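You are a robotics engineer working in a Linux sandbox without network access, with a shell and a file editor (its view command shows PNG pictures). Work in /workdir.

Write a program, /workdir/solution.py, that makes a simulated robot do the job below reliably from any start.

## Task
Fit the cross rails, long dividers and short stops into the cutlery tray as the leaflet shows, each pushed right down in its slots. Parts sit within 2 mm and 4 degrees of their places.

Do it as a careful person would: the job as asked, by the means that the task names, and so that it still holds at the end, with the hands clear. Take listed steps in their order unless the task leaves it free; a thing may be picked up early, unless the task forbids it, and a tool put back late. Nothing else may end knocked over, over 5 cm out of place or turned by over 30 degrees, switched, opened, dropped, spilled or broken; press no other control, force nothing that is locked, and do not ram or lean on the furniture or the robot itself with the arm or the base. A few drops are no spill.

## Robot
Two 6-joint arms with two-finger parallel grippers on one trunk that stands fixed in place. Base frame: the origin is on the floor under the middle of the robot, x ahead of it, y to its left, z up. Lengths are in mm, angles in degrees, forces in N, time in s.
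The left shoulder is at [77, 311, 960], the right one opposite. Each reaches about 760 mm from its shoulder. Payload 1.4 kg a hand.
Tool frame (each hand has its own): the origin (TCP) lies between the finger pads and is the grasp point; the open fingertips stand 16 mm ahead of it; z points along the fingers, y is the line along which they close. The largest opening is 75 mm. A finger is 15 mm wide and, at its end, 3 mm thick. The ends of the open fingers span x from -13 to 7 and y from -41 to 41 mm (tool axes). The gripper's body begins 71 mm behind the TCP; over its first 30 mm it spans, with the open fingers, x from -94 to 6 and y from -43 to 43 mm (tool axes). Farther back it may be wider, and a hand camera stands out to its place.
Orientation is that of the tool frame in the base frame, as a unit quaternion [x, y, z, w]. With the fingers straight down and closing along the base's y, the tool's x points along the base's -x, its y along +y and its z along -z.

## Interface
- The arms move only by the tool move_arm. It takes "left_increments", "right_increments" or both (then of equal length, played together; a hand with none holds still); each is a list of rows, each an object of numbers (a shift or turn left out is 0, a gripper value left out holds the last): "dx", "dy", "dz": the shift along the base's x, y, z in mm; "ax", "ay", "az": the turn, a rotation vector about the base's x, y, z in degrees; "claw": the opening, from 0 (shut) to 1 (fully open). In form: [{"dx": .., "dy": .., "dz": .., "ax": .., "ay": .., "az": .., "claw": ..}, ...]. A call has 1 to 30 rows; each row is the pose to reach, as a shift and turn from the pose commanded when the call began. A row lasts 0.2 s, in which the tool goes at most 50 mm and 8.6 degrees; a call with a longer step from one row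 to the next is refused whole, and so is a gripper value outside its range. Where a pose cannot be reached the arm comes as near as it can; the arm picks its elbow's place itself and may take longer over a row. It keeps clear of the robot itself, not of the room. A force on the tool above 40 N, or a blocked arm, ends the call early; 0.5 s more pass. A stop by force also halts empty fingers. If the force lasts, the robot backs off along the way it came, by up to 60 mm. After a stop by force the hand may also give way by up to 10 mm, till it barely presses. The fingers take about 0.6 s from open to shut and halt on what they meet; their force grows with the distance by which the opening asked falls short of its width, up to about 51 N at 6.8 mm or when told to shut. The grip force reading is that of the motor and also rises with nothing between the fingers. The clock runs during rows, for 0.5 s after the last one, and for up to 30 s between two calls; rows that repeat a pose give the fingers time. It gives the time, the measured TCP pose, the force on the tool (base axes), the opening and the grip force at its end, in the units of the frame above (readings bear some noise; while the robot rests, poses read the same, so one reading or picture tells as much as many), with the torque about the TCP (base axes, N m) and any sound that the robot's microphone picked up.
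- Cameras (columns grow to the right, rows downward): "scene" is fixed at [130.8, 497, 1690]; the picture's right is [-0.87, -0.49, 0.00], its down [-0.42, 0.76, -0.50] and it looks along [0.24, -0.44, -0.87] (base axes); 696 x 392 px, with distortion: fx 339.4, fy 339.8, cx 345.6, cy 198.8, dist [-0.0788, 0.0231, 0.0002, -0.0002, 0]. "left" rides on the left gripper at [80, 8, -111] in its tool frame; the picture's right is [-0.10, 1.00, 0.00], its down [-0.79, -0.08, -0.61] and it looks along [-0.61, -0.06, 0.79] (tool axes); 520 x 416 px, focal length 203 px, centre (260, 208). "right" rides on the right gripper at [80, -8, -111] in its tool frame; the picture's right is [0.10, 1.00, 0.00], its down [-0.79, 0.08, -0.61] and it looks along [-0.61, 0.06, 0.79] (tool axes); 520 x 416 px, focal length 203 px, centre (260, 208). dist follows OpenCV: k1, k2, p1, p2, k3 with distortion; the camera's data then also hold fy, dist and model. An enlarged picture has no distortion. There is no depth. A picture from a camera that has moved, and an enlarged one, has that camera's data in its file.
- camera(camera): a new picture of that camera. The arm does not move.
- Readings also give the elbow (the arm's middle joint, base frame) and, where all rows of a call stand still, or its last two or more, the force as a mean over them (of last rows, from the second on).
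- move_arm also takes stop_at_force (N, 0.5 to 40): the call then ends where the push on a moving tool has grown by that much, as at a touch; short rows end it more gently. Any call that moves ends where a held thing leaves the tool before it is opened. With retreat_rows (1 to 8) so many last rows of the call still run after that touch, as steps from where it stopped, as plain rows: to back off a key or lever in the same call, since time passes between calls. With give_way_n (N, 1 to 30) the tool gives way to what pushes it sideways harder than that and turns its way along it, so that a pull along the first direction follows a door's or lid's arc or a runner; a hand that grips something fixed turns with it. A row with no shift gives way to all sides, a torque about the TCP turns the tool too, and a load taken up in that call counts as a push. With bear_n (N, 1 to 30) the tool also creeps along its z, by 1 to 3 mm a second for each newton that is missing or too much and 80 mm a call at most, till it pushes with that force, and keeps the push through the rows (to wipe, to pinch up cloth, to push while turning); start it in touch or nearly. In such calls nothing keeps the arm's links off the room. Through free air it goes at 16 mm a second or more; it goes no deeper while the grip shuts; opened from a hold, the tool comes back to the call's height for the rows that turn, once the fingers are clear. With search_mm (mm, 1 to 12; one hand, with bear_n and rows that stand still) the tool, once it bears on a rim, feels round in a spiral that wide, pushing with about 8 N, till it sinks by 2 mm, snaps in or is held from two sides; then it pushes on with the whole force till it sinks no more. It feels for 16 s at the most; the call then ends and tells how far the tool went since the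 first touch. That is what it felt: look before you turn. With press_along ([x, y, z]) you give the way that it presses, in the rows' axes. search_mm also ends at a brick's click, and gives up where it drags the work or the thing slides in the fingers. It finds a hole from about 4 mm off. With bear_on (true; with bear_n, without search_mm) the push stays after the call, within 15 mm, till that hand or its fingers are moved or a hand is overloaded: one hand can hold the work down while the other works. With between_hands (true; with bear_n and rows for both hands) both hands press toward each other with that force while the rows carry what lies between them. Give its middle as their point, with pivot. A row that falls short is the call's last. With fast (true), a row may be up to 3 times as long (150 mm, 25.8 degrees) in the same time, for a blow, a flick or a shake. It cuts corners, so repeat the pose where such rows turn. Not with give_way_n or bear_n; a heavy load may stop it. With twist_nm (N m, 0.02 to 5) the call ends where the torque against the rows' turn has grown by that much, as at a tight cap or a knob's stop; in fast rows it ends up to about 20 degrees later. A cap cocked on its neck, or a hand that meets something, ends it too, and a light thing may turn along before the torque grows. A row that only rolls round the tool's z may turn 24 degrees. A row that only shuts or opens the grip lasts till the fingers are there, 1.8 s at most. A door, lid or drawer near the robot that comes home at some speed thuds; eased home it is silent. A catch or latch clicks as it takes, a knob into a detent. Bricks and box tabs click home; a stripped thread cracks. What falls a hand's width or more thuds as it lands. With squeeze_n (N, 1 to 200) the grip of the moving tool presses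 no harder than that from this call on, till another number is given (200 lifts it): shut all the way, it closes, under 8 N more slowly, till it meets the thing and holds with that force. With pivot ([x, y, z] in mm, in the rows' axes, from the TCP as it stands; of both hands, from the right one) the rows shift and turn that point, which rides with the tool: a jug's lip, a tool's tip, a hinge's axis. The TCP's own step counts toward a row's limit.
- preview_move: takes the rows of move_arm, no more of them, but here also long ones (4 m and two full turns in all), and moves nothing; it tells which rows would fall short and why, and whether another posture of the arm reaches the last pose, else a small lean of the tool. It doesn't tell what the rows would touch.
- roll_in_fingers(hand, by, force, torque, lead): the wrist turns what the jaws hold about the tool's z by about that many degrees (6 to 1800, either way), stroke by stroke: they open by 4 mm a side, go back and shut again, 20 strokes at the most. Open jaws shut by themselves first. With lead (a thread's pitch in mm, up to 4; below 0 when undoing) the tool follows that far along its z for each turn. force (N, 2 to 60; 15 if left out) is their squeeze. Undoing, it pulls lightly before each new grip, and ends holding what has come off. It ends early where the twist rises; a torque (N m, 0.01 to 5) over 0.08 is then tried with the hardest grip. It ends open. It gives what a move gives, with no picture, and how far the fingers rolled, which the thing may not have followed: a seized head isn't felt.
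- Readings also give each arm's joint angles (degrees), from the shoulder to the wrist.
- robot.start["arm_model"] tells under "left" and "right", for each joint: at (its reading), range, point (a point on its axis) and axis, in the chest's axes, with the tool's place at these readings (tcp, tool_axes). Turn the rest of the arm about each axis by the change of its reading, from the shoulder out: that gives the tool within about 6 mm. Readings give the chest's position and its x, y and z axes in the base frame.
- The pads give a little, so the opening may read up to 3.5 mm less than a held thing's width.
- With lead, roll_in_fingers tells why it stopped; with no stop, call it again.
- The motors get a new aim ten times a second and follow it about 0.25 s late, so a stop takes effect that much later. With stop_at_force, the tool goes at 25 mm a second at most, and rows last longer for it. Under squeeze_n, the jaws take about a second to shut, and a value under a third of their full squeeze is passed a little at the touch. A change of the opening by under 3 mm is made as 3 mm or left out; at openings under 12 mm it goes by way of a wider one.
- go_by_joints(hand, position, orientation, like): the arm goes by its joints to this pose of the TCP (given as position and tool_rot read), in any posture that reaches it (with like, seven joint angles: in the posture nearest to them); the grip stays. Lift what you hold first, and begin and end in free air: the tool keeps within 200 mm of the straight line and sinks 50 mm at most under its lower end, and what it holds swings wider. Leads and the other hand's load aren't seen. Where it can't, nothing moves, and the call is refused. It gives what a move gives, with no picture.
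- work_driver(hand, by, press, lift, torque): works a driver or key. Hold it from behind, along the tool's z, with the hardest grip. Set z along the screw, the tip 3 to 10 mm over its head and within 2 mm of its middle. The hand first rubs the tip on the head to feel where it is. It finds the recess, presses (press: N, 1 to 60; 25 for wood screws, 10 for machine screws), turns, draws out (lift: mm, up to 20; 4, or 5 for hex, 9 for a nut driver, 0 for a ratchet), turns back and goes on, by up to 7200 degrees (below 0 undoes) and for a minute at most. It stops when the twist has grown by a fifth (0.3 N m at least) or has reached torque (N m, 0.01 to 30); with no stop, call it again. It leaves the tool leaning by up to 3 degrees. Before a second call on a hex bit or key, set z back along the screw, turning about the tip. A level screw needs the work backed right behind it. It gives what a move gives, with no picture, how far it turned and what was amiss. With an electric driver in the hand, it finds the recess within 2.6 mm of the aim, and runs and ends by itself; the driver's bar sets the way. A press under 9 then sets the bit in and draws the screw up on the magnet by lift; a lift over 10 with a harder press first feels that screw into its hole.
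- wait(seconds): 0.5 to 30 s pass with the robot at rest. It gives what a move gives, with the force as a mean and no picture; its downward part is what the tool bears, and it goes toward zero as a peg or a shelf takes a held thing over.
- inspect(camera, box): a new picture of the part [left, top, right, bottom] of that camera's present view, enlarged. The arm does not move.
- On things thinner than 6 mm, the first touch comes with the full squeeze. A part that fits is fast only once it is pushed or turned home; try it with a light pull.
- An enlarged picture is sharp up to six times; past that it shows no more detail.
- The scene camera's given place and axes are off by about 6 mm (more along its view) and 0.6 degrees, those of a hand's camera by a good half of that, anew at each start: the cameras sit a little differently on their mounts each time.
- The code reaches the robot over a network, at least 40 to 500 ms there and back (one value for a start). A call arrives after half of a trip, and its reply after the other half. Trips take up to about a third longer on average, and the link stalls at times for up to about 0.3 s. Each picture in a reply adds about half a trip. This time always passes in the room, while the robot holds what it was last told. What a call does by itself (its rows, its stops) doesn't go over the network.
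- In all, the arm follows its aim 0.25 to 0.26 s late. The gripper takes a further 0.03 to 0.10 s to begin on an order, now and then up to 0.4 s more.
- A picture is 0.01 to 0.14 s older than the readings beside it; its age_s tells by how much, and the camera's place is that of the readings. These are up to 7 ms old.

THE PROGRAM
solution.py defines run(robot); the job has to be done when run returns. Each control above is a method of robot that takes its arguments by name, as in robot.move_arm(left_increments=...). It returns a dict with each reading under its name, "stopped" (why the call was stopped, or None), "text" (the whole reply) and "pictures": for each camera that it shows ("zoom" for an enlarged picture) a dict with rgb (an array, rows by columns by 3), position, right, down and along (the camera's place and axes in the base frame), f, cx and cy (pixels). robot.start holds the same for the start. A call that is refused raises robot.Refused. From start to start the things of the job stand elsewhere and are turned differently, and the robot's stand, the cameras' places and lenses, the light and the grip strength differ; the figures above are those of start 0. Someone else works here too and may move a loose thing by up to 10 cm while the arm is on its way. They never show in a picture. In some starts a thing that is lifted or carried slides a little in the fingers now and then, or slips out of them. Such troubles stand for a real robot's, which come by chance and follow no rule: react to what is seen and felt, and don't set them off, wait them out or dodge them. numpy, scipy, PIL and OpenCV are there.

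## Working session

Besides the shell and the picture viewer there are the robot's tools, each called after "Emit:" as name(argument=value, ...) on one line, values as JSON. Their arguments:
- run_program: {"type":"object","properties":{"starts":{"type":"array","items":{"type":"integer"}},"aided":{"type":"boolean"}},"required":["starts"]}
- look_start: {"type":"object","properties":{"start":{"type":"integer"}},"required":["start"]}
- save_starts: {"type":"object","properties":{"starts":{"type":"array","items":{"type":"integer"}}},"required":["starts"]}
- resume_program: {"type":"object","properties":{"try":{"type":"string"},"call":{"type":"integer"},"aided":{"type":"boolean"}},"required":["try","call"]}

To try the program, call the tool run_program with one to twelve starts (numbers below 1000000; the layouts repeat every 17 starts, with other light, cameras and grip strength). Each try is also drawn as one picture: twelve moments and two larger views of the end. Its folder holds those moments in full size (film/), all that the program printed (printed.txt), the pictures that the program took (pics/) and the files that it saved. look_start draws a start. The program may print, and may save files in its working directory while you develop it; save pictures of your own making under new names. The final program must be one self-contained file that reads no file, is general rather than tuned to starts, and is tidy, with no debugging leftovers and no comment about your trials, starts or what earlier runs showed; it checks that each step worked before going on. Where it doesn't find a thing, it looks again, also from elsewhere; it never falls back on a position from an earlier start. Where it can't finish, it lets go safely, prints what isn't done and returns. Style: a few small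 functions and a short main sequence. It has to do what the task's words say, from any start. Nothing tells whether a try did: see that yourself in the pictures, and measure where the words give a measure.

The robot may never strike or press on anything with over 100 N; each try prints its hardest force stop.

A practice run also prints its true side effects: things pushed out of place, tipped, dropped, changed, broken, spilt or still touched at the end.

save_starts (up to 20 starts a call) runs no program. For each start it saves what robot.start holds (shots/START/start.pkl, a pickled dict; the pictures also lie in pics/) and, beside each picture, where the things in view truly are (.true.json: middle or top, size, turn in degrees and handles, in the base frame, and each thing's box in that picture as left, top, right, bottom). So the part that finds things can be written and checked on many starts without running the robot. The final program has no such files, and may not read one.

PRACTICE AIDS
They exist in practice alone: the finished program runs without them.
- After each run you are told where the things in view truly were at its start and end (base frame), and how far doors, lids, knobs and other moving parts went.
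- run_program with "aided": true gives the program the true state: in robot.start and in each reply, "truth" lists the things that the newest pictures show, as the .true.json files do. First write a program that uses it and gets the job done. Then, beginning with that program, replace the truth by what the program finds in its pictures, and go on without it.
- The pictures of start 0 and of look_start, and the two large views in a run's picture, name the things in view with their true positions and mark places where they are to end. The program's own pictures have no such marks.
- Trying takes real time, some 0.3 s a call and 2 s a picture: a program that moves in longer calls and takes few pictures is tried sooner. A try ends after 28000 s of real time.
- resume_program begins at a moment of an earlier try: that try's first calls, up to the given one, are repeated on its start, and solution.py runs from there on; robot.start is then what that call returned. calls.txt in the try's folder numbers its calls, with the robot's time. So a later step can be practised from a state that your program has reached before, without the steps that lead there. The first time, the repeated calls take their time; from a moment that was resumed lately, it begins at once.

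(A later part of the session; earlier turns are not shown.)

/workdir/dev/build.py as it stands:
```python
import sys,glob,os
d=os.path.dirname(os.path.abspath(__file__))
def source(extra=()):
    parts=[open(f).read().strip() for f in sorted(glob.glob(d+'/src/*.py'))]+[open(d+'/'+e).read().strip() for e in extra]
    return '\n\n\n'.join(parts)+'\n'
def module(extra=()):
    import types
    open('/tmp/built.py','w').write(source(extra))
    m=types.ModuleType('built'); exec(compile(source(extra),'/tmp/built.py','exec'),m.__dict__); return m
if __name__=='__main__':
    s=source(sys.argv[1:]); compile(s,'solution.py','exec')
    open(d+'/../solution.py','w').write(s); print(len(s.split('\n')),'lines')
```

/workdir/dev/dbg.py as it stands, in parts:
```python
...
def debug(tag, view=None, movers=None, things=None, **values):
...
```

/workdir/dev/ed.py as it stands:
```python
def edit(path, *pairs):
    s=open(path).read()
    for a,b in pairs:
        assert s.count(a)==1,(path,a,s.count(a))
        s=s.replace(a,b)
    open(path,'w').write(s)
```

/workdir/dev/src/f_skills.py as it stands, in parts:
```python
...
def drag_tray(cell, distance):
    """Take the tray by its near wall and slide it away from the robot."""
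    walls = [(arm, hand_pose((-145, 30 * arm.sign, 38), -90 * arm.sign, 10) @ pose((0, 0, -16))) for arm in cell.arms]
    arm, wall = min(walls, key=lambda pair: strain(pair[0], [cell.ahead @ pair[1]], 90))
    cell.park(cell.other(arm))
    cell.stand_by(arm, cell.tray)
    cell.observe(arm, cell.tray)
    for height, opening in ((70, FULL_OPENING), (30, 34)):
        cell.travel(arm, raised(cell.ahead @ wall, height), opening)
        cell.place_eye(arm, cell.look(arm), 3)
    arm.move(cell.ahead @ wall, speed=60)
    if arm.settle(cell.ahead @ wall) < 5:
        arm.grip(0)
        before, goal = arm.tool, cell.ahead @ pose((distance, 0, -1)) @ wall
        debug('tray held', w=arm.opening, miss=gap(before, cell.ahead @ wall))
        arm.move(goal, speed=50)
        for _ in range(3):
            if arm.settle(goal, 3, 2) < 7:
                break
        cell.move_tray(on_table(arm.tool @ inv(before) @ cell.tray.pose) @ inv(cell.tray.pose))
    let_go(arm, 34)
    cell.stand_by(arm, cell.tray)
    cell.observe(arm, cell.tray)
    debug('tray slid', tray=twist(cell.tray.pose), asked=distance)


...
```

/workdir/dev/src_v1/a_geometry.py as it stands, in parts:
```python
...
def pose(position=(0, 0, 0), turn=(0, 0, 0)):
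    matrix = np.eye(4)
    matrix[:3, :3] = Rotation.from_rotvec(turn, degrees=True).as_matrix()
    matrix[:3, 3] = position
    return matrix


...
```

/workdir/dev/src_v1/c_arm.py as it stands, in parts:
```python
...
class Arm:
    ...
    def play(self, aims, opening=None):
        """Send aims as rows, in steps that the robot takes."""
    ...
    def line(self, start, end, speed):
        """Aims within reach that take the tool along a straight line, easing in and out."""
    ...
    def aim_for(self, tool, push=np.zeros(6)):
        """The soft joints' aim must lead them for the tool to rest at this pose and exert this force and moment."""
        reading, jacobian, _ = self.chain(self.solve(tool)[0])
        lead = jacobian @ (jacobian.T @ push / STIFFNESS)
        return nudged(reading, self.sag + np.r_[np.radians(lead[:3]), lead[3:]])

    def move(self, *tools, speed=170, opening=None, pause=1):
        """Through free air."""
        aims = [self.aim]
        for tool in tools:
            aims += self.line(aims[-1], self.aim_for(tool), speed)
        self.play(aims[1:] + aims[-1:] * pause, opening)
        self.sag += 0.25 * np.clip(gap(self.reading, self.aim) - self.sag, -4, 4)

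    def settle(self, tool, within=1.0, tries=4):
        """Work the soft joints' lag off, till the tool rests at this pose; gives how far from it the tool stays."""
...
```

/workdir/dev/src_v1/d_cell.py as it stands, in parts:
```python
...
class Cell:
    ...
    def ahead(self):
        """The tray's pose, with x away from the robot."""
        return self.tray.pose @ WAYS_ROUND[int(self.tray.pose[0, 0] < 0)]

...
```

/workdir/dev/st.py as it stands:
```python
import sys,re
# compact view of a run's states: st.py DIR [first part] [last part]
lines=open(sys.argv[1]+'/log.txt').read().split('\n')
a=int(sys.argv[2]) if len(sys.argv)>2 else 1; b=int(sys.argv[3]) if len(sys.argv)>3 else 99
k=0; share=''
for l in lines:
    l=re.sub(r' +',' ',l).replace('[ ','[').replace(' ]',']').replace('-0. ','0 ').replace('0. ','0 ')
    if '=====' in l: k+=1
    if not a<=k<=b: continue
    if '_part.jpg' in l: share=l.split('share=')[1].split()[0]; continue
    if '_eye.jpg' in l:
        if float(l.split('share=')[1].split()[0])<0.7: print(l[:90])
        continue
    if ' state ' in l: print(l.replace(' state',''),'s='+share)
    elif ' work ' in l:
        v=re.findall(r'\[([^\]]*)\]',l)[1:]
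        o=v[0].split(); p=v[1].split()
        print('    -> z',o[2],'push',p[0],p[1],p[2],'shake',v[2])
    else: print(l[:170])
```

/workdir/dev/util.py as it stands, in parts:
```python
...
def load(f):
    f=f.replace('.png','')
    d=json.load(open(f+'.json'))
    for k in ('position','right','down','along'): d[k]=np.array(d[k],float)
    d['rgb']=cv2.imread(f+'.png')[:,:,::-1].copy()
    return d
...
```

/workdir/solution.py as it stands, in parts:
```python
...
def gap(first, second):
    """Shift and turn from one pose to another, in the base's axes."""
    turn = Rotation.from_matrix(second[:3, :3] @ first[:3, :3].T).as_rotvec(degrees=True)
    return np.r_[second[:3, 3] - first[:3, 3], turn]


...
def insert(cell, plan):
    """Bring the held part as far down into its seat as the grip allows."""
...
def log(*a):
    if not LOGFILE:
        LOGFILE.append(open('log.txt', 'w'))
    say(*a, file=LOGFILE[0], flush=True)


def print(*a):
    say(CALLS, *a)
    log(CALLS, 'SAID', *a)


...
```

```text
truly, at the start (base frame, mm): cutlery tray middle [445.0, 35.0, 768.0], turned -90.0 degrees; cross rail middle [445.0, -120.0, 756.0], turned 0.0 degrees; cross rail middle [445.0, -160.0, 756.0], turned 0.0 degrees; long divider middle [445.0, -200.0, 770.0], turned -90.0 degrees; long divider middle [445.0, -240.0, 770.0], turned -90.0 degrees; long divider middle [434.0, -308.0, 765.0], turned -87.0 degrees; short stop middle [363.0, 207.0, 770.0], turned -90.0 degrees; short stop middle [418.0, 207.0, 770.0], turned -90.0 degrees; short stop middle [473.0, 207.0, 770.0], turned -90.0 degrees; short stop middle [528.0, 207.0, 770.0], turned -90.0 degrees; brown mailer front wall middle [308.0, 520.0, 741.0], turned to 0.0 degrees (shut 90.0, open 0.0); brown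 mailer right front ear middle [309.0, 410.0, 741.0], turned to -0.0 degrees (shut 90.0, open 0.0); brown mailer middle [395.0, 520.0, 741.0], turned -90.0 degrees; brown mailer right outer wall middle [395.0, 401.0, 741.0], turned to -0.0 degrees (shut 90.0, open 0.0); brown mailer left front ear middle [309.0, 630.0, 741.0], turned to -0.0 degrees (shut 90.0, open 0.0); brown mailer right wall top middle [395.0, 367.0, 741.0], turned to 0.0 degrees (shut 90.0, open 0.0)
truly, at the end (base frame, mm): cutlery tray middle [445.0, 35.0, 768.0], turned -90.0 degrees; cross rail middle [435.0, 35.0, 757.0], turned 90.0 degrees; cross rail middle [355.0, 35.0, 757.0], turned 90.0 degrees; long divider middle [445.0, 86.0, 771.0], turned -90.0 degrees; long divider middle [446.0, 35.0, 771.0], turned -90.0 degrees; long divider middle [445.0, -16.0, 771.0], turned -90.0 degrees; short stop middle [495.0, -43.0, 771.0], turned -90.0 degrees; short stop middle [494.0, 61.0, 772.0], turned -89.0 degrees; short stop middle [540.0, 112.0, 771.0], turned -90.0 degrees; short stop middle [540.0, 9.0, 772.0], turned -90.0 degrees; brown mailer right front ear middle [309.0, 410.0, 741.0], turned to -0.0 degrees (shut 90.0, open 0.0); brown mailer front wall middle [308.0, 520.0, 741.0], turned to 0.0 degrees (shut 90.0, open 0.0); brown mailer right outer wall middle [395.0, 401.0, 741.0], turned to -0.0 degrees (shut 90.0, open 0.0); brown mailer right wall top middle [395.0, 367.0, 741.0], turned to 0.0 degrees (shut 90.0, open 0.0); brown mailer right inner wall middle [395.0, 334.0, 741.0], turned to 0.0 degrees (shut 90.0, open 0.0); brown mailer middle [395.0, 520.0, 741.0], turned -90.0 degrees
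truly, parts that move: brown mailer front wall turns from 90 (shut) to 0 (open) degrees: 0 at the start, 0 to 0 on the way, 0 at the end; brown mailer right front ear turns from 90 (shut) to 0 (open) degrees: -0 at the start, -0 to -0 on the way, -0 at the end; brown mailer right outer wall turns from 90 (shut) to 0 (open) degrees: -0 at the start, -0 to -0 on the way, -0 at the end; brown mailer left front ear turns from 90 (shut) to 0 (open) degrees: -0 at the start, -0 to -0 on the way, -0 at the end; brown mailer right wall top turns from 90 (shut) to 0 (open) degrees: 0 at the start, 0 to 0 on the way, 0 at the end; brown mailer right inner wall turns from 90 (shut) to 0 (open) degrees: 0 at the start, 0 to 0 on the way, 0 at the end; brown mailer right back ear turns from 90 (shut) to 0 (open) degrees: 0 at the start, 0 to 0 on the way, 0 at the end; brown mailer right lid wing turns from 90 (shut) to 0 (open) degrees: 0 at the start, 0 to 0 on the way, 0 at the end
[433] All nine parts are seated.

start 227: the program ran to its end; ended at 819 s after 436 calls; force stops 0; side effects: none; picture: runs/029_start227/film.png
truly, at the start (base frame, mm): cutlery tray middle [393.0, -185.0, 768.0], turned -91.0 degrees; cross rail middle [345.0, -320.0, 756.0], turned 0.0 degrees; cross rail middle [345.0, -360.0, 756.0], turned 0.0 degrees; long divider middle [345.0, -400.0, 770.0], turned -90.0 degrees; long divider middle [345.0, -440.0, 770.0], turned -90.0 degrees; long divider middle [353.0, -507.0, 765.0], turned -90.0 degrees; short stop middle [263.0, 7.0, 770.0], turned -90.0 degrees; short stop middle [318.0, 7.0, 770.0], turned -90.0 degrees; short stop middle [373.0, 7.0, 770.0], turned -90.0 degrees; short stop middle [428.0, 7.0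, 770.0], turned -90.0 degrees; brown mailer right inner wall middle [295.0, 134.0, 741.0], turned to 0.0 degrees (shut 90.0, open 0.0); brown mailer right wall top middle [295.0, 167.0, 741.0], turned to 0.0 degrees (shut 90.0, open 0.0); brown mailer right outer wall middle [295.0, 201.0, 741.0], turned to -0.0 degrees (shut 90.0, open 0.0); brown mailer right front ear middle [209.0, 210.0, 741.0], turned to -0.0 degrees (shut 90.0, open 0.0); brown mailer right back ear middle [381.0, 210.0, 741.0], turned to 0.0 degrees (shut 90.0, open 0.0); brown mailer right lid wing middle [468.0, 221.0, 741.0], turned to 0.0 degrees (shut 90.0, open 0.0)
truly, at the end (base frame, mm): cutlery tray middle [393.0, -185.0, 768.0], turned -91.0 degrees; cross rail middle [383.0, -185.0, 757.0], turned 89.0 degrees; cross rail middle [303.0, -184.0, 757.0], turned 89.0 degrees; long divider middle [393.0, -133.0, 771.0], turned -91.0 degrees; long divider middle [392.0, -185.0, 771.0], turned -91.0 degrees; long divider middle [392.0, -236.0, 771.0], turned -91.0 degrees; short stop middle [443.0, -159.0, 771.0], turned -90.0 degrees; short stop middle [442.0, -262.0, 771.0], turned -91.0 degrees; short stop middle [488.0, -211.0, 771.0], turned -91.0 degrees; short stop middle [489.0, -109.0, 771.0], turned -91.0 degrees; brown mailer left outer wall middle [295.0, 439.0, 741.0], turned to -0.0 degrees (shut 90.0, open 0.0); brown mailer left front ear middle [209.0, 430.0, 741.0], turned to -0.0 degrees (shut 90.0, open 0.0); brown mailer left inner wall middle [295.0, 506.0, 741.0], turned to 0.0 degrees (shut 90.0, open 0.0); brown mailer middle [295.0, 320.0, 741.0], turned -90.0 degrees; brown mailer front wall middle [208.0, 320.0, 741.0], turned to 0.0 degrees (shut 90.0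, open 0.0); bumper box middle [295.0, 600.0, 749.0], turned -3.0 degrees
truly, parts that move: brown mailer right inner wall turns from 90 (shut) to 0 (open) degrees: 0 at the start, 0 to 0 on the way, 0 at the end; brown mailer right wall top turns from 90 (shut) to 0 (open) degrees: 0 at the start, 0 to 0 on the way, 0 at the end; brown mailer right outer wall turns from 90 (shut) to 0 (open) degrees: -0 at the start, -0 to -0 on the way, -0 at the end; brown mailer right front ear turns from 90 (shut) to 0 (open) degrees: -0 at the start, -0 to -0 on the way, -0 at the end; brown mailer right back ear turns from 90 (shut) to 0 (open) degrees: 0 at the start, 0 to 0 on the way, 0 at the end; brown mailer right lid wing turns from 90 (shut) to 0 (open) degrees: 0 at the start, 0 to 0 on the way, 0 at the end; brown mailer back wall turns from 90 (shut) to 0 (open) degrees: -0 at the start, -0 to -0 on the way, -0 at the end; brown mailer left outer wall turns from 90 (shut) to 0 (open) degrees: -0 at the start, -0 to -0 on the way, -0 at the end
[436] All nine parts are seated.

start 229: the program ran to its end; ended at 758 s after 420 calls; force stops 0; side effects: none; picture: runs/029_start229/film.png
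truly, at the start (base frame, mm): cutlery tray middle [445.0, 35.0, 768.0], turned -90.0 degrees; cross rail middle [445.0, -120.0, 756.0], turned 0.0 degrees; cross rail middle [445.0, -160.0, 756.0], turned 0.0 degrees; long divider middle [445.0, -200.0, 770.0], turned -90.0 degrees; long divider middle [445.0, -240.0, 770.0], turned -90.0 degrees; long divider middle [445.0, -280.0, 770.0], turned -90.0 degrees; short stop middle [363.0, 207.0, 770.0], turned -90.0 degrees; short stop middle [418.0, 207.0, 770.0], turned -90.0 degrees; short stop middle [473.0, 207.0, 770.0], turned -90.0 degrees; short stop middle [528.0, 207.0, 770.0], turned -90.0 degrees; brown mailer front wall middle [308.0, 520.0, 741.0], turned to 0.0 degrees (shut 90.0, open 0.0); brown mailer right front ear middle [309.0, 410.0, 741.0], turned to -0.0 degrees (shut 90.0, open 0.0); brown mailer middle [395.0, 520.0, 741.0], turned -90.0 degrees; brown mailer right outer wall middle [395.0, 401.0, 741.0], turned to -0.0 degrees (shut 90.0, open 0.0); brown mailer left front ear middle [309.0, 630.0, 741.0], turned to -0.0 degrees (shut 90.0, open 0.0); brown mailer right wall top middle [395.0, 367.0, 741.0], turned to 0.0 degrees (shut 90.0, open 0.0)
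truly, at the end (base frame, mm): cutlery tray middle [445.0, 35.0, 768.0], turned -90.0 degrees; cross rail middle [355.0, 35.0, 757.0], turned 90.0 degrees; cross rail middle [435.0, 35.0, 757.0], turned 90.0 degrees; long divider middle [445.0, 87.0, 771.0], turned -90.0 degrees; long divider middle [446.0, 35.0, 771.0], turned -90.0 degrees; long divider middle [445.0, -16.0, 771.0], turned -90.0 degrees; short stop middle [495.0, -43.0, 771.0], turned -91.0 degrees; short stop middle [495.0, 61.0, 772.0], turned -90.0 degrees; short stop middle [540.0, 112.0, 771.0], turned -90.0 degrees; short stop middle [540.0, 10.0, 772.0], turned -90.0 degrees; brown mailer right front ear middle [309.0, 410.0, 741.0], turned to -0.0 degrees (shut 90.0, open 0.0); brown mailer right outer wall middle [395.0, 401.0, 741.0], turned to -0.0 degrees (shut 90.0, open 0.0); brown mailer front wall middle [308.0, 520.0, 741.0], turned to 0.0 degrees (shut 90.0, open 0.0); brown mailer right wall top middle [395.0, 367.0, 741.0], turned to 0.0 degrees (shut 90.0, open 0.0); brown mailer right inner wall middle [395.0, 334.0, 741.0], turned to 0.0 degrees (shut 90.0, open 0.0); brown mailer middle [395.0, 520.0, 741.0], turned -90.0 degrees
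truly, parts that move: brown mailer front wall turns from 90 (shut) to 0 (open) degrees: 0 at the start, 0 to 0 on the way, 0 at the end; brown mailer right front ear turns from 90 (shut) to 0 (open) degrees: -0 at the start, -0 to -0 on the way, -0 at the end; brown mailer right outer wall turns from 90 (shut) to 0 (open) degrees: -0 at the start, -0 to -0 on the way, -0 at the end; brown mailer left front ear turns from 90 (shut) to 0 (open) degrees: -0 at the start, -0 to -0 on the way, -0 at the end; brown mailer right wall top turns from 90 (shut) to 0 (open) degrees: 0 at the start, 0 to 0 on the way, 0 at the end; brown mailer right inner wall turns from 90 (shut) to 0 (open) degrees: 0 at the start, 0 to 0 on the way, 0 at the end; brown mailer right back ear turns from 90 (shut) to 0 (open) degrees: 0 at the start, 0 to 0 on the way, 0 at the end; brown mailer right lid wing turns from 90 (shut) to 0 (open) degrees: 0 at the start, 0 to 0 on the way, 0 at the end
[420] All nine parts are seated.
```

```bash
cd /workdir/runs; grep "tray held\|tray slid" 029_start*/log.txt | cut -c1-140; grep -n "SAID" -B22 029_start17/log.txt | head -30 | cut -c1-200
```

```text
029_start17/log.txt:[340] tray held w=9.9 miss=[-0.1 -0.1  2.6 -0.1  0.1 -0.1]
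029_start17/log.txt:[348] tray slid tray=[496.8  33.9 740.    0.    0.    2.1] asked=-42.0
029_start17/log.txt:[580] tray held w=9.9 miss=[ 0.1  0.1  0.   0.1  0.1 -0.1]
029_start17/log.txt:[592] tray slid tray=[525.3  33.2 740.    0.    0.    1.6] asked=37.9
029_start225/log.txt:[225] tray held w=9.9 miss=[-0.5  0.5 -1.1  0.2  0.1 -0. ]
029_start225/log.txt:[237] tray slid tray=[507.5  28.8 740.    0.    0.   -1.4] asked=-42.0
029_start225/log.txt:[447] tray held w=9.9 miss=[-0.4  0.4 -1.2  0.2  0.   0.1]
029_start225/log.txt:[459] tray slid tray=[518.9  28.2 740.    0.    0.   -1.8] asked=31.05
029_start225/log.txt:[469] tray held w=9.9 miss=[-0.  -0.1  1.2 -0.1  0.1  0.1]
029_start225/log.txt:[481] tray slid tray=[531.6  26.6 740.    0.    0.   -1.7] asked=20.58
029_start228/log.txt:[228] tray held w=9.9 miss=[-0.1 -0.3  1.4 -0.   0.   0.1]
029_start228/log.txt:[236] tray slid tray=[531.   34.4 740.    0.    0.    3. ] asked=-42.0
029_start228/log.txt:[466] tray held w=9.9 miss=[ 0.2  0.1  1.   0.  -0.2  0.1]
029_start228/log.txt:[478] tray slid tray=[556.2  34.4 740.    0.    0.    2.8] asked=36.9
029_start235/log.txt:[239] tray held w=9.9 miss=[-0.3 -0.6  2.2 -0.4 -0.2 -0. ]
029_start235/log.txt:[247] tray slid tray=[502.6  26.4 740.    0.    0.   -1.7] asked=-42.0
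029_start235/log.txt:[467] tray held w=9.8 miss=[ 0.1  0.4 -0.2 -0.1 -0.1  0.2]
029_start235/log.txt:[479] tray slid tray=[515.7  27.1 740.    0.    0.   -2.3] asked=31.94
029_start235/log.txt:[490] tray held w=9.9 miss=[ 0.1 -0.3  0.9 -0.2 -0.1  0. ]
029_start235/log.txt:[502] tray slid tray=[519.8  26.1 740.    0.    0.   -2.2] asked=21.04
029_start235/log.txt:[511] tray held w=9.9 miss=[ 0.2 -0.7  1.  -0.   0.1 -0.1]
029_start235/log.txt:[523] tray slid tray=[522.3  25.9 740.    0.    0.   -2.1] asked=16.97
029_start238/log.txt:[247] tray held w=9.9 miss=[ 0.1  0.2  1.   0.2  0.2 -0.1]
029_start238/log.txt:[255] tray slid tray=[496.1  31.6 740.    0.    0.    1.7] asked=-42.0
029_start238/log.txt:[479] tray held w=9.9 miss=[-0.   0.3  0.4 -0.   0.  -0. ]
029_start238/log.txt:[491] tray slid tray=[509.1  31.8 740.    0.    0.    1.2] asked=33.21
029_start238/log.txt:[500] tray held w=9.9 miss=[-0.  -0.2 -0.3  0.   0.1 -0. ]
029_start238/log.txt:[512] tray slid tray=[509.2  31.6 740.    0.    0.    1.2] asked=20.71
029_start238/log.txt:[523] tray held w=9.9 miss=[ 0.   0.   1.  -0.1 -0.1 -0. ]
029_start238/log.txt:[535] tray slid tray=[515.7  31.9 740.    0.    0.    1.3] asked=20.68
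323-[162] d175_part.jpg share=0.71 moved=[ 0.  -0.1 -0.1  0.3 -0.2  0.1]
324-[162] state x=4.66 y=[-4.2 -5.8] h=[44.  43.6] F=[2.1 2.6 5.2] slip=[ 0.8 -0.1 -6.8  0.2 22.3  0.2] err=[ 5.7 -7.  -5.2  1. ]
325-[166] d176_eye.jpg share=0.78 moved=[ 0.1  0.  -0.1 -0.   0.   0. ]
326-[167] d177_eye.jpg share=0.65 moved=[-9.8  4.3 -1.9  0.7 -0.7  2.4]
327-[167] d178_part.jpg share=0.2 moved=[ 0. -0.  0.  0.  0. -0.]
328-[167] d179_part.jpg share=0.2 moved=[ 0. -0.  0.  0.  0. -0.]
329-[167] state x=0.0 y=[-0. -0.] h=[0. 0.] home=0.2 err=[  1.   -1.5 -25.   10. ]
330-[175] d180_eye.jpg share=0.71 moved=[ 0.7  0.3  0.1 -0.   0.  -0.1]
331-[176] d181_eye.jpg share=0.83 moved=[ 3.3  9.3 -1.2  0.   0.1  0.4]
332-[176] d182_part.jpg share=0.28 moved=[ 0.  0.  0.  0.  0. -0.]
333-[176] d183_part.jpg share=0.28 moved=[ 0.  0.  0.  0.  0. -0.]
334-[176] state x=0.0 y=[ 0. -0.] h=[0. 0.] home=0.28 err=[  0.   -0.5 -24.   10. ]
335-[184] d184_eye.jpg share=0.71 moved=[-0.2 -0.4 -0.1 -0.  -0.   0. ]
336-[185] d185_eye.jpg share=0.82 moved=[-0.7  0.3 -0.5 -0.1  0.1  0. ]
337-[185] d186_part.jpg share=0.26 moved=[0. 0. 0. 0. 0. 0.]
338-[185] d187_part.jpg share=0.26 moved=[0. 0. 0. 0. 0. 0.]
339-[185] state x=0.0 y=[-0.  0.] h=[0. 0.] home=0.26 err=[  2.    0.5 -25.   10. ]
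340-[193] d188_eye.jpg share=0.73 moved=[ 1.6  1.2  0.1  0.   0.  -0.3]
341-[194] d189_eye.jpg share=0.81 moved=[ 0.4  0.1 -0.1  0.   0.1  0.1]
342-[194] d190_part.jpg share=0.39 moved=[0. 0. 0. 0. 0. 0.]
343-[194] d191_part.jpg share=0.39 moved=[0. 0. 0. 0. 0. 0.]
344-[194] state x=0.0 y=[0. 0.] h=[0. 0.] home=0.39 err=[  0.    0.5 -24.   10. ]
345:[194] SAID Trying again: a long divider is not seen right down in its slots.
--
788-[555] d513_eye.jpg share=0.61 moved=[ 1.6  3.8 -0.5  0.  -0.  -0.3]
789-[556] d514_eye.jpg share=0.76 moved=[ 1.   0.1 -0.1  0.  -0.1 -0.1]
790-[556] d515_part.jpg share=0.74 moved=[-0.   0.  -0.1  0.   0.  -0. ]
791-[556] state x=0.62 y=[-0.2 -0. ] h=[4.7 4.7] F=[ 1.2 -0.1  1.6] slip=[ 2.7  0.  -0.3  0.   0.2 -0. ] err=[ 0.2 -0.7  0.7  1. ]
792-[560] d516_eye.jpg share=0.77 moved=[ 1.6  4.  -0.5 -0.  -0.1 -0.3]
793-[561] d517_eye.jpg share=0.85 moved=[-3.3 -2.8 -1.1  0.1  0.2  0.4]
```

```bash
cd /workdir/dev; python3 - <<'EOF'
import pickle,numpy as np,sys
sys.path.insert(0,'..')
import solution as S
np.set_printoptions(precision=1,suppress=True,linewidth=200)
L=pickle.load(open('../runs/029_start238/log.pkl','rb'))
for c,side,before,aims,reading,joints,force,op in L:
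    if 246<=c<=251 or 478<=c<=488 or 499<=c<=509:
        print(c,side,reading[:3,3],'aim-read',S.gap(reading,aims[-1]),'F',force,'op',op)
EOF
```

```text
246 left [398.1  70.5 792.6] aim-read [-1.8 -0.3 -2.2  0.6  0.6 -0.2] F [0.8 1.1 0.8] op 33.6
247 left [398.1  70.4 792.4] aim-read [-1.8 -0.2 -2.   0.6  0.6 -0.2] F [-0.1  0.4  0.8] op 9.9
248 left [367.6  70.6 792.6] aim-read [-11.9   0.2  -1.3   1.    1.4  -1. ] F [ 6.4 -0.6  0.7] op 9.9
249 left [366.   70.7 792.6] aim-read [-15.1   0.8  -1.3   1.6   2.2  -1.6] F [4.8 0.8 0.3] op 9.9
250 left [362.5  71.  792.7] aim-read [-14.8   1.1  -1.4   1.8   2.4  -2. ] F [ 3.8  1.4 -0.6] op 9.9
251 left [363.8  70.3 792.7] aim-read [-2.8  0.2 -1.3  0.5  0.5 -0.5] F [-1.6  0.6  0.1] op 9.9
478 left [364.5  69.8 793.8] aim-read [-1.4 -0.5 -3.   0.3  0.4  0.1] F [0.  1.  0.3] op 34.6
479 left [364.2  70.3 792.9] aim-read [-1.1 -1.  -2.1  0.1  0.1  0.1] F [-0.8  0.7  0.8] op 9.9
480 left [379.7  72.2 793.3] aim-read [17.2 -2.7 -2.6 -1.6 -2.5  0.4] F [-6.4  0.9  1.6] op 10.2
481 left [379.9  72.2 793.2] aim-read [21.8 -4.2 -3.5 -2.5 -4.1  0.5] F [-4.7 -1.1  3.7] op 10.2
482 left [380.2  72.4 792.8] aim-read [24.7 -6.  -3.9 -2.7 -4.5  0.5] F [-4.7 -0.8  5. ] op 9.9
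483 left [380.4  72.3 792.7] aim-read [29.3 -7.6 -4.4 -2.8 -5.3  0.3] F [-8.   0.7  5.3] op 9.9
484 left [380.5  72.2 792.6] aim-read [32.4 -9.1 -4.7 -3.2 -6.   0.2] F [-10.1   2.9   4.9] op 9.9
485 left [380.6  72.  792.7] aim-read [ 37.1 -10.4  -5.2  -3.5  -6.8   0.2] F [-9.8  1.9  6. ] op 9.9
486 left [380.8  72.  792.7] aim-read [ 40.1 -11.8  -5.7  -3.8  -7.7   0.3] F [-8.4  0.3  5.9] op 9.9
487 left [379.3  72.2 792.9] aim-read [ 1.9 -1.4 -1.9 -0.4 -0.4  0.3] F [ 0.6 -1.2  2.3] op 9.9
488 left [380.8  71.  792.8] aim-read [ 0.4 -0.2 -1.8  0.  -0.2  0.2] F [ 0.6 -0.9  0.8] op 33.9
499 left [378.6  70.8 793.7] aim-read [-1.7 -0.5 -2.7  0.1  0.4  0. ] F [-0.3 -0.6  1.1] op 34.2
500 left [377.8  71.  793.8] aim-read [-0.9 -0.7 -2.8  0.1  0.3  0. ] F [0.4 0.6 0.7] op 9.9
501 left [380.3  72.3 794.2] aim-read [18.  -2.2 -3.7 -1.5 -2.4  0.2] F [-7.3  0.8  1.9] op 10.2
502 left [380.5  72.3 794. ] aim-read [22.6 -3.6 -4.9 -2.4 -4.1  0.2] F [-5.  -1.   5.5] op 10.2
503 left [380.6  72.3 793.7] aim-read [25.7 -5.1 -5.8 -2.5 -4.7  0.1] F [-5.7 -1.9  5.3] op 9.9
504 left [381.1  72.2 793.8] aim-read [30.  -6.4 -6.9 -2.8 -5.6 -0. ] F [-4.3 -1.4  6.2] op 9.9
505 left [381.2  72.1 793.6] aim-read [33.1 -7.7 -7.8 -3.2 -6.5 -0.2] F [-8.8  0.8  7.8] op 9.9
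506 left [381.4  72.1 793.5] aim-read [37.7 -9.  -8.5 -3.3 -7.2 -0.4] F [-9.  -0.2  7.6] op 9.9
507 left [381.5  72.  793.4] aim-read [ 40.8 -10.2  -9.3  -3.5  -7.9  -0.5] F [-9.2  0.2  8.6] op 9.9
508 left [379.3  72.2 793.6] aim-read [ 3.  -1.  -2.7 -0.4 -0.3  0.2] F [-0.6 -0.9  1.9] op 9.9
509 left [380.2  71.7 793.3] aim-read [ 2.1 -0.5 -2.4 -0.1 -0.3  0.2] F [-0.8  0.5  0.4] op 33.9
```

```bash
cd /workdir/dev; python3 - <<'EOF'
from ed import edit
edit('src/f_skills.py',
("""        before, goal = arm.tool, cell.ahead @ pose((distance, 0, -1)) @ wall
""","""        before, way = arm.tool, np.sign(distance) * cell.ahead[:3, 0]
        goal = pose(abs(distance) * way) @ before
"""),
("""        arm.move(goal, speed=50)
        for _ in range(3):
            if arm.settle(goal, 3, 2) < 7:
                break
""","""        for force in range(0, 11, 2):
            if gap(arm.tool, goal)[:3] @ way > 6:
                aims = arm.line(arm.aim, arm.aim_for(goal, np.r_[force * way, 0, 0, 0]), 50)
                arm.play(aims + aims[-1:])
                debug('dragged', force=force, left=gap(arm.tool, goal), F=arm.force)
"""))
EOF
sed -n '/^def drag_tray/,$p' src/f_skills.py; python3 build.py dbg.py full.py
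```

```text
def drag_tray(cell, distance):
    """Take the tray by its near wall and slide it away from the robot."""
    walls = [(arm, hand_pose((-145, 30 * arm.sign, 38), -90 * arm.sign, 10) @ pose((0, 0, -16))) for arm in cell.arms]
    arm, wall = min(walls, key=lambda pair: strain(pair[0], [cell.ahead @ pair[1]], 90))
    cell.park(cell.other(arm))
    cell.stand_by(arm, cell.tray)
    cell.observe(arm, cell.tray)
    for height, opening in ((70, FULL_OPENING), (30, 34)):
        cell.travel(arm, raised(cell.ahead @ wall, height), opening)
        cell.place_eye(arm, cell.look(arm), 3)
    arm.move(cell.ahead @ wall, speed=60)
    if arm.settle(cell.ahead @ wall) < 5:
        arm.grip(0)
        before, way = arm.tool, np.sign(distance) * cell.ahead[:3, 0]
        goal = pose(abs(distance) * way) @ before
        debug('tray held', w=arm.opening, miss=gap(before, cell.ahead @ wall))
        for force in range(0, 11, 2):
            if gap(arm.tool, goal)[:3] @ way > 6:
                aims = arm.line(arm.aim, arm.aim_for(goal, np.r_[force * way, 0, 0, 0]), 50)
                arm.play(aims + aims[-1:])
                debug('dragged', force=force, left=gap(arm.tool, goal), F=arm.force)
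        cell.move_tray(on_table(arm.tool @ inv(before) @ cell.tray.pose) @ inv(cell.tray.pose))
    let_go(arm, 34)
    cell.stand_by(arm, cell.tray)
    cell.observe(arm, cell.tray)
    debug('tray slid', tray=twist(cell.tray.pose), asked=distance)


def slide_tray(cell, goal):
    """Drag the tray lengthwise till its middle is seen abreast of this point."""
    for _ in range(3):
        distance = np.clip(apply(inv(cell.ahead), goal)[0], -PULL, 2 * PULL)
        if abs(distance) < 12:
            return
        drag_tray(cell, distance)
1807 lines
```

Emit:
run_program(starts=[235,238,242], aided=true)

```text
start 235: the program ran to its end; ended at 829 s after 535 calls; force stops 0; side effects: none; picture: runs/030_start235/film.png
truly, at the start (base frame, mm): cutlery tray middle [545.0, 35.0, 768.0], turned -90.0 degrees; cross rail middle [545.0, -120.0, 756.0], turned 0.0 degrees; cross rail middle [545.0, -160.0, 756.0], turned 0.0 degrees; long divider middle [545.0, -200.0, 770.0], turned -90.0 degrees; long divider middle [545.0, -240.0, 770.0], turned -90.0 degrees; long divider middle [547.0, -304.0, 765.0], turned -90.0 degrees; short stop middle [463.0, 207.0, 770.0], turned -90.0 degrees; short stop middle [518.0, 207.0, 770.0], turned -90.0 degrees; short stop middle [573.0, 207.0, 770.0], turned -90.0 degrees; short stop middle [628.0, 207.0, 770.0], turned -90.0 degrees; brown mailer front wall middle [408.0, 520.0, 741.0], turned to 0.0 degrees (shut 90.0, open 0.0); brown mailer right front ear middle [409.0, 410.0, 741.0], turned to -0.0 degrees (shut 90.0, open 0.0); brown mailer left front ear middle [409.0, 630.0, 741.0], turned to -0.0 degrees (shut 90.0, open 0.0); brown mailer middle [495.0, 520.0, 741.0], turned -90.0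 degrees; brown mailer right outer wall middle [495.0, 401.0, 741.0], turned to -0.0 degrees (shut 90.0, open 0.0); brown mailer right wall top middle [495.0, 367.0, 741.0], turned to 0.0 degrees (shut 90.0, open 0.0)
truly, at the end (base frame, mm): cutlery tray middle [532.0, 39.0, 768.0], turned -89.0 degrees; cross rail middle [522.0, 39.0, 757.0], turned 91.0 degrees; cross rail middle [442.0, 38.0, 757.0], turned 91.0 degrees; long divider middle [531.0, 91.0, 771.0], turned -90.0 degrees; long divider middle [531.0, 39.0, 771.0], turned -89.0 degrees; long divider middle [533.0, -12.0, 771.0], turned -89.0 degrees; short stop middle [583.0, -37.0, 771.0], turned -89.0 degrees; short stop middle [627.0, 118.0, 772.0], turned -90.0 degrees; short stop middle [582.0, 66.0, 771.0], turned -89.0 degrees; short stop middle [627.0, 15.0, 771.0], turned -89.0 degrees; brown mailer right front ear middle [409.0, 410.0, 741.0], turned to -0.0 degrees (shut 90.0, open 0.0); brown mailer front wall middle [408.0, 520.0, 741.0], turned to 0.0 degrees (shut 90.0, open 0.0); brown mailer right outer wall middle [495.0, 401.0, 741.0], turned to -0.0 degrees (shut 90.0, open 0.0); brown mailer right wall top middle [495.0, 367.0, 741.0], turned to 0.0 degrees (shut 90.0, open 0.0); brown mailer right inner wall middle [495.0, 334.0, 741.0], turned to 0.0 degrees (shut 90.0, open 0.0); brown mailer middle [495.0, 520.0, 741.0], turned -90.0 degrees
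truly, parts that move: brown mailer front wall turns from 90 (shut) to 0 (open) degrees: 0 at the start, 0 to 0 on the way, 0 at the end; brown mailer right front ear turns from 90 (shut) to 0 (open) degrees: -0 at the start, -0 to -0 on the way, -0 at the end; brown mailer left front ear turns from 90 (shut) to 0 (open) degrees: -0 at the start, -0 to -0 on the way, -0 at the end; brown mailer right outer wall turns from 90 (shut) to 0 (open) degrees: -0 at the start, -0 to -0 on the way, -0 at the end; brown mailer right wall top turns from 90 (shut) to 0 (open) degrees: 0 at the start, 0 to 0 on the way, 0 at the end; brown mailer right inner wall turns from 90 (shut) to 0 (open) degrees: 0 at the start, 0 to 0 on the way, 0 at the end; brown mailer right back ear turns from 90 (shut) to 0 (open) degrees: 0 at the start, 0 to 0 on the way, 0 at the end; brown mailer right lid wing turns from 90 (shut) to 0 (open) degrees: 0 at the start, 0 to 0 on the way, 0 at the end
[535] All nine parts are seated.

start 238: the program ran to its end; ended at 1074 s after 676 calls; force stops 0; side effects: none; picture: runs/030_start238/film.png
truly, at the start (base frame, mm): cutlery tray middle [545.0, 35.0, 768.0], turned -90.0 degrees; cross rail middle [545.0, -120.0, 756.0], turned 0.0 degrees; cross rail middle [545.0, -160.0, 756.0], turned 0.0 degrees; long divider middle [545.0, -200.0, 770.0], turned -90.0 degrees; long divider middle [545.0, -240.0, 770.0], turned -90.0 degrees; long divider middle [545.0, -280.0, 770.0], turned -90.0 degrees; short stop middle [463.0, 207.0, 770.0], turned -90.0 degrees; short stop middle [518.0, 207.0, 770.0], turned -90.0 degrees; short stop middle [573.0, 207.0, 770.0], turned -90.0 degrees; short stop middle [628.0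, 207.0, 770.0], turned -90.0 degrees; brown mailer front wall middle [408.0, 520.0, 741.0], turned to 0.0 degrees (shut 90.0, open 0.0); brown mailer right front ear middle [409.0, 410.0, 741.0], turned to -0.0 degrees (shut 90.0, open 0.0); brown mailer left front ear middle [409.0, 630.0, 741.0], turned to -0.0 degrees (shut 90.0, open 0.0); brown mailer middle [495.0, 520.0, 741.0], turned -90.0 degrees; brown mailer right outer wall middle [495.0, 401.0, 741.0], turned to -0.0 degrees (shut 90.0, open 0.0); brown mailer right wall top middle [495.0, 367.0, 741.0], turned to 0.0 degrees (shut 90.0, open 0.0)
truly, at the end (base frame, mm): cutlery tray middle [538.0, 36.0, 768.0], turned -90.0 degrees; cross rail middle [528.0, 36.0, 757.0], turned 90.0 degrees; cross rail middle [448.0, 36.0, 757.0], turned 90.0 degrees; long divider middle [538.0, 88.0, 771.0], turned -90.0 degrees; long divider middle [537.0, 37.0, 771.0], turned -90.0 degrees; long divider middle [538.0, -15.0, 771.0], turned -90.0 degrees; short stop middle [633.0, 12.0, 772.0], turned -89.0 degrees; short stop middle [589.0, -39.0, 771.0], turned -89.0 degrees; short stop middle [588.0, 63.0, 771.0], turned -90.0 degrees; short stop middle [633.0, 115.0, 771.0], turned -89.0 degrees; brown mailer front wall middle [408.0, 520.0, 741.0], turned to 0.0 degrees (shut 90.0, open 0.0); brown mailer right outer wall middle [495.0, 401.0, 741.0], turned to -0.0 degrees (shut 90.0, open 0.0); brown mailer right inner wall middle [495.0, 334.0, 741.0], turned to 0.0 degrees (shut 90.0, open 0.0); brown mailer middle [495.0, 520.0, 741.0], turned -90.0 degrees; brown mailer left front ear middle [409.0, 630.0, 741.0], turned to -0.0 degrees (shut 90.0, open 0.0); brown mailer right back ear middle [581.0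, 410.0, 741.0], turned to 0.0 degrees (shut 90.0, open 0.0)
truly, parts that move: brown mailer front wall turns from 90 (shut) to 0 (open) degrees: 0 at the start, 0 to 0 on the way, 0 at the end; brown mailer right front ear turns from 90 (shut) to 0 (open) degrees: -0 at the start, -0 to -0 on the way, -0 at the end; brown mailer left front ear turns from 90 (shut) to 0 (open) degrees: -0 at the start, -0 to -0 on the way, -0 at the end; brown mailer right outer wall turns from 90 (shut) to 0 (open) degrees: -0 at the start, -0 to -0 on the way, -0 at the end; brown mailer right wall top turns from 90 (shut) to 0 (open) degrees: 0 at the start, 0 to 0 on the way, 0 at the end; brown mailer right inner wall turns from 90 (shut) to 0 (open) degrees: 0 at the start, 0 to 0 on the way, 0 at the end; brown mailer right back ear turns from 90 (shut) to 0 (open) degrees: 0 at the start, 0 to 0 on the way, 0 at the end; brown mailer right lid wing turns from 90 (shut) to 0 (open) degrees: 0 at the start, 0 to 0 on the way, 0 at the end
[268] Trying again: a long divider is not seen right down in its slots.
[676] All nine parts are seated.

start 242: the program ran to its end; ended at 943 s after 496 calls; force stops 0; side effects: none; picture: runs/030_start242/film.png
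truly, at the start (base frame, mm): cutlery tray middle [545.0, 35.0, 768.0], turned -90.0 degrees; cross rail middle [545.0, -120.0, 756.0], turned 0.0 degrees; cross rail middle [545.0, -160.0, 756.0], turned 0.0 degrees; long divider middle [545.0, -200.0, 770.0], turned -90.0 degrees; long divider middle [545.0, -240.0, 770.0], turned -90.0 degrees; long divider middle [514.0, -312.0, 765.0], turned -92.0 degrees; short stop middle [463.0, 207.0, 770.0], turned -90.0 degrees; short stop middle [518.0, 207.0, 770.0], turned -90.0 degrees; short stop middle [573.0, 207.0, 770.0], turned -90.0 degrees; short stop middle [628.0, 207.0, 770.0], turned -90.0 degrees; brown mailer front wall middle [408.0, 520.0, 741.0], turned to 0.0 degrees (shut 90.0, open 0.0); brown mailer right front ear middle [409.0, 410.0, 741.0], turned to -0.0 degrees (shut 90.0, open 0.0); brown mailer left front ear middle [409.0, 630.0, 741.0], turned to -0.0 degrees (shut 90.0, open 0.0); brown mailer middle [495.0, 520.0, 741.0], turned -90.0 degrees; brown mailer right outer wall middle [495.0, 401.0, 741.0], turned to -0.0 degrees (shut 90.0, open 0.0); brown mailer right wall top middle [495.0, 367.0, 741.0], turned to 0.0 degrees (shut 90.0, open 0.0)
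truly, at the end (base frame, mm): cutlery tray middle [537.0, 37.0, 768.0], turned -89.0 degrees; cross rail middle [527.0, 36.0, 757.0], turned 91.0 degrees; cross rail middle [447.0, 35.0, 757.0], turned 91.0 degrees; long divider middle [536.0, 88.0, 771.0], turned -89.0 degrees; long divider middle [536.0, 37.0, 771.0], turned -89.0 degrees; long divider middle [538.0, -15.0, 771.0], turned -89.0 degrees; short stop middle [589.0, -40.0, 772.0], turned -89.0 degrees; short stop middle [632.0, 13.0, 771.0], turned -89.0 degrees; short stop middle [631.0, 115.0, 771.0], turned -90.0 degrees; short stop middle [587.0, 63.0, 772.0], turned -90.0 degrees; brown mailer right outer wall middle [495.0, 401.0, 741.0], turned to -0.0 degrees (shut 90.0, open 0.0); brown mailer right wall top middle [495.0, 367.0, 741.0], turned to 0.0 degrees (shut 90.0, open 0.0); brown mailer right inner wall middle [495.0, 334.0, 741.0], turned to 0.0 degrees (shut 90.0, open 0.0)
truly, parts that move: brown mailer front wall turns from 90 (shut) to 0 (open) degrees: 0 at the start, 0 to 0 on the way, 0 at the end; brown mailer right front ear turns from 90 (shut) to 0 (open) degrees: -0 at the start, -0 to -0 on the way, -0 at the end; brown mailer left front ear turns from 90 (shut) to 0 (open) degrees: -0 at the start, -0 to -0 on the way, -0 at the end; brown mailer right outer wall turns from 90 (shut) to 0 (open) degrees: -0 at the start, -0 to -0 on the way, -0 at the end; brown mailer right wall top turns from 90 (shut) to 0 (open) degrees: 0 at the start, 0 to 0 on the way, 0 at the end; brown mailer right inner wall turns from 90 (shut) to 0 (open) degrees: 0 at the start, 0 to 0 on the way, 0 at the end; brown mailer right back ear turns from 90 (shut) to 0 (open) degrees: 0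 at the start, 0 to 0 on the way, 0 at the end; brown mailer right lid wing turns from 90 (shut) to 0 (open) degrees: 0 at the start, 0 to 0 on the way, 0 at the end
[496] All nine parts are seated.
```

```bash
cd /workdir/runs; grep -h "dragged\|tray slid" 030_start235/log.txt 030_start238/log.txt | cut -c1-110; grep -n "=====\|SAID" 030_start238/log.txt | cut -c1-150; python3 ../dev/st.py 030_start238 185 270 | cut -c1-170 | tail -40
```

```text
[249] dragged force=0 left=[-12.8  -0.    0.1   0.8   1.1  -0.9] F=[ 5.8 -0.8  1.7]
[250] dragged force=2 left=[-7.7 -0.4  0.3  0.8  0.6 -0.9] F=[5.6 0.2 1.2]
[251] dragged force=4 left=[-5.4 -0.9  0.3  0.8  0.3 -1. ] F=[7.  0.2 3.3]
[256] tray slid tray=[506.1  29.9 740.    0.    0.   -1.4] asked=-42.0
[526] dragged force=0 left=[18.5 -2.8  0.3 -1.4 -2.5  0.8] F=[-5.7 -0.3 -0.2]
[527] dragged force=2 left=[ 7.2 -2.2 -0.1 -1.3 -0.8  0.6] F=[-4.8 -0.5  1.4]
[528] dragged force=4 left=[ 5.7 -2.5 -0.1 -1.4 -0.6  0.7] F=[-5.9  0.3  2.3]
[533] tray slid tray=[525.4  28.2 740.    0.    0.   -2.1] asked=29.2
[435] dragged force=0 left=[-11.7   0.1   0.3   0.9   1.7  -0.8] F=[ 5.5 -0.8  0.5]
[436] dragged force=2 left=[-8.2 -0.3  0.2  0.6  0.9 -1.1] F=[4.3 1.8 0.6]
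[437] dragged force=4 left=[-5.1 -0.1  0.6  0.5  0.4 -1.2] F=[5.7 0.9 1.1]
[442] tray slid tray=[496.5  32.1 740.    0.    0.    2. ] asked=-42.0
[667] dragged force=0 left=[13.3 -1.5  0.3 -1.3 -2.1  0.7] F=[-5.3  1.1  0.1]
[668] dragged force=2 left=[12.5 -1.9 -0.1 -1.4 -1.9  0.7] F=[-6.7  0.8  1.6]
[669] dragged force=4 left=[ 1.8 -2.1 -0.1 -1.   0.1  0.6] F=[-4.4 -0.5  2. ]
[674] tray slid tray=[523.3  32.7 740.    0.    0.    1.2] asked=31.35
122:[26] ===== name=cross rail arm=right cost=3.62 seat=[-90.   0.] width=10.0 lean=20.0 giver=0
179:[74] ===== name=cross rail arm=right cost=14.99 seat=[-10.   0.] width=10.0 lean=45.0 giver=0
465:[156] ===== name=long divider arm=left cost=24.23 seat=[ 0.  51.5] width=6.0 lean=30.0 giver=6.0
599:[268] SAID Trying again: a long divider is not seen right down in its slots.
672:[287] ===== name=long divider arm=right cost=24.23 seat=[  0.  -51.5] width=6.0 lean=30.0 giver=6.0
729:[344] ===== name=long divider arm=right cost=8.37 seat=[ 0.  51.5] width=6.0 lean=45.0 giver=0
775:[386] ===== name=long divider arm=right cost=5.0 seat=[0. 0.] width=6.0 lean=40.0 giver=0
832:[442] ===== name=short stop arm=left cost=14.06 seat=[95.  77.2] width=56.0 lean=40.0 giver=0
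891:[496] ===== name=short stop arm=left cost=11.0 seat=[50.  25.8] width=56.0 lean=40.0 giver=0
944:[544] ===== name=short stop arm=left cost=21.42 seat=[ 95.  -25.8] width=56.0 lean=45.0 giver=0
1013:[604] ===== name=short stop arm=left cost=21.6 seat=[ 50.  -77.2] width=56.0 lean=45.0 giver=0
1077:[676] SAID All nine parts are seated.
```

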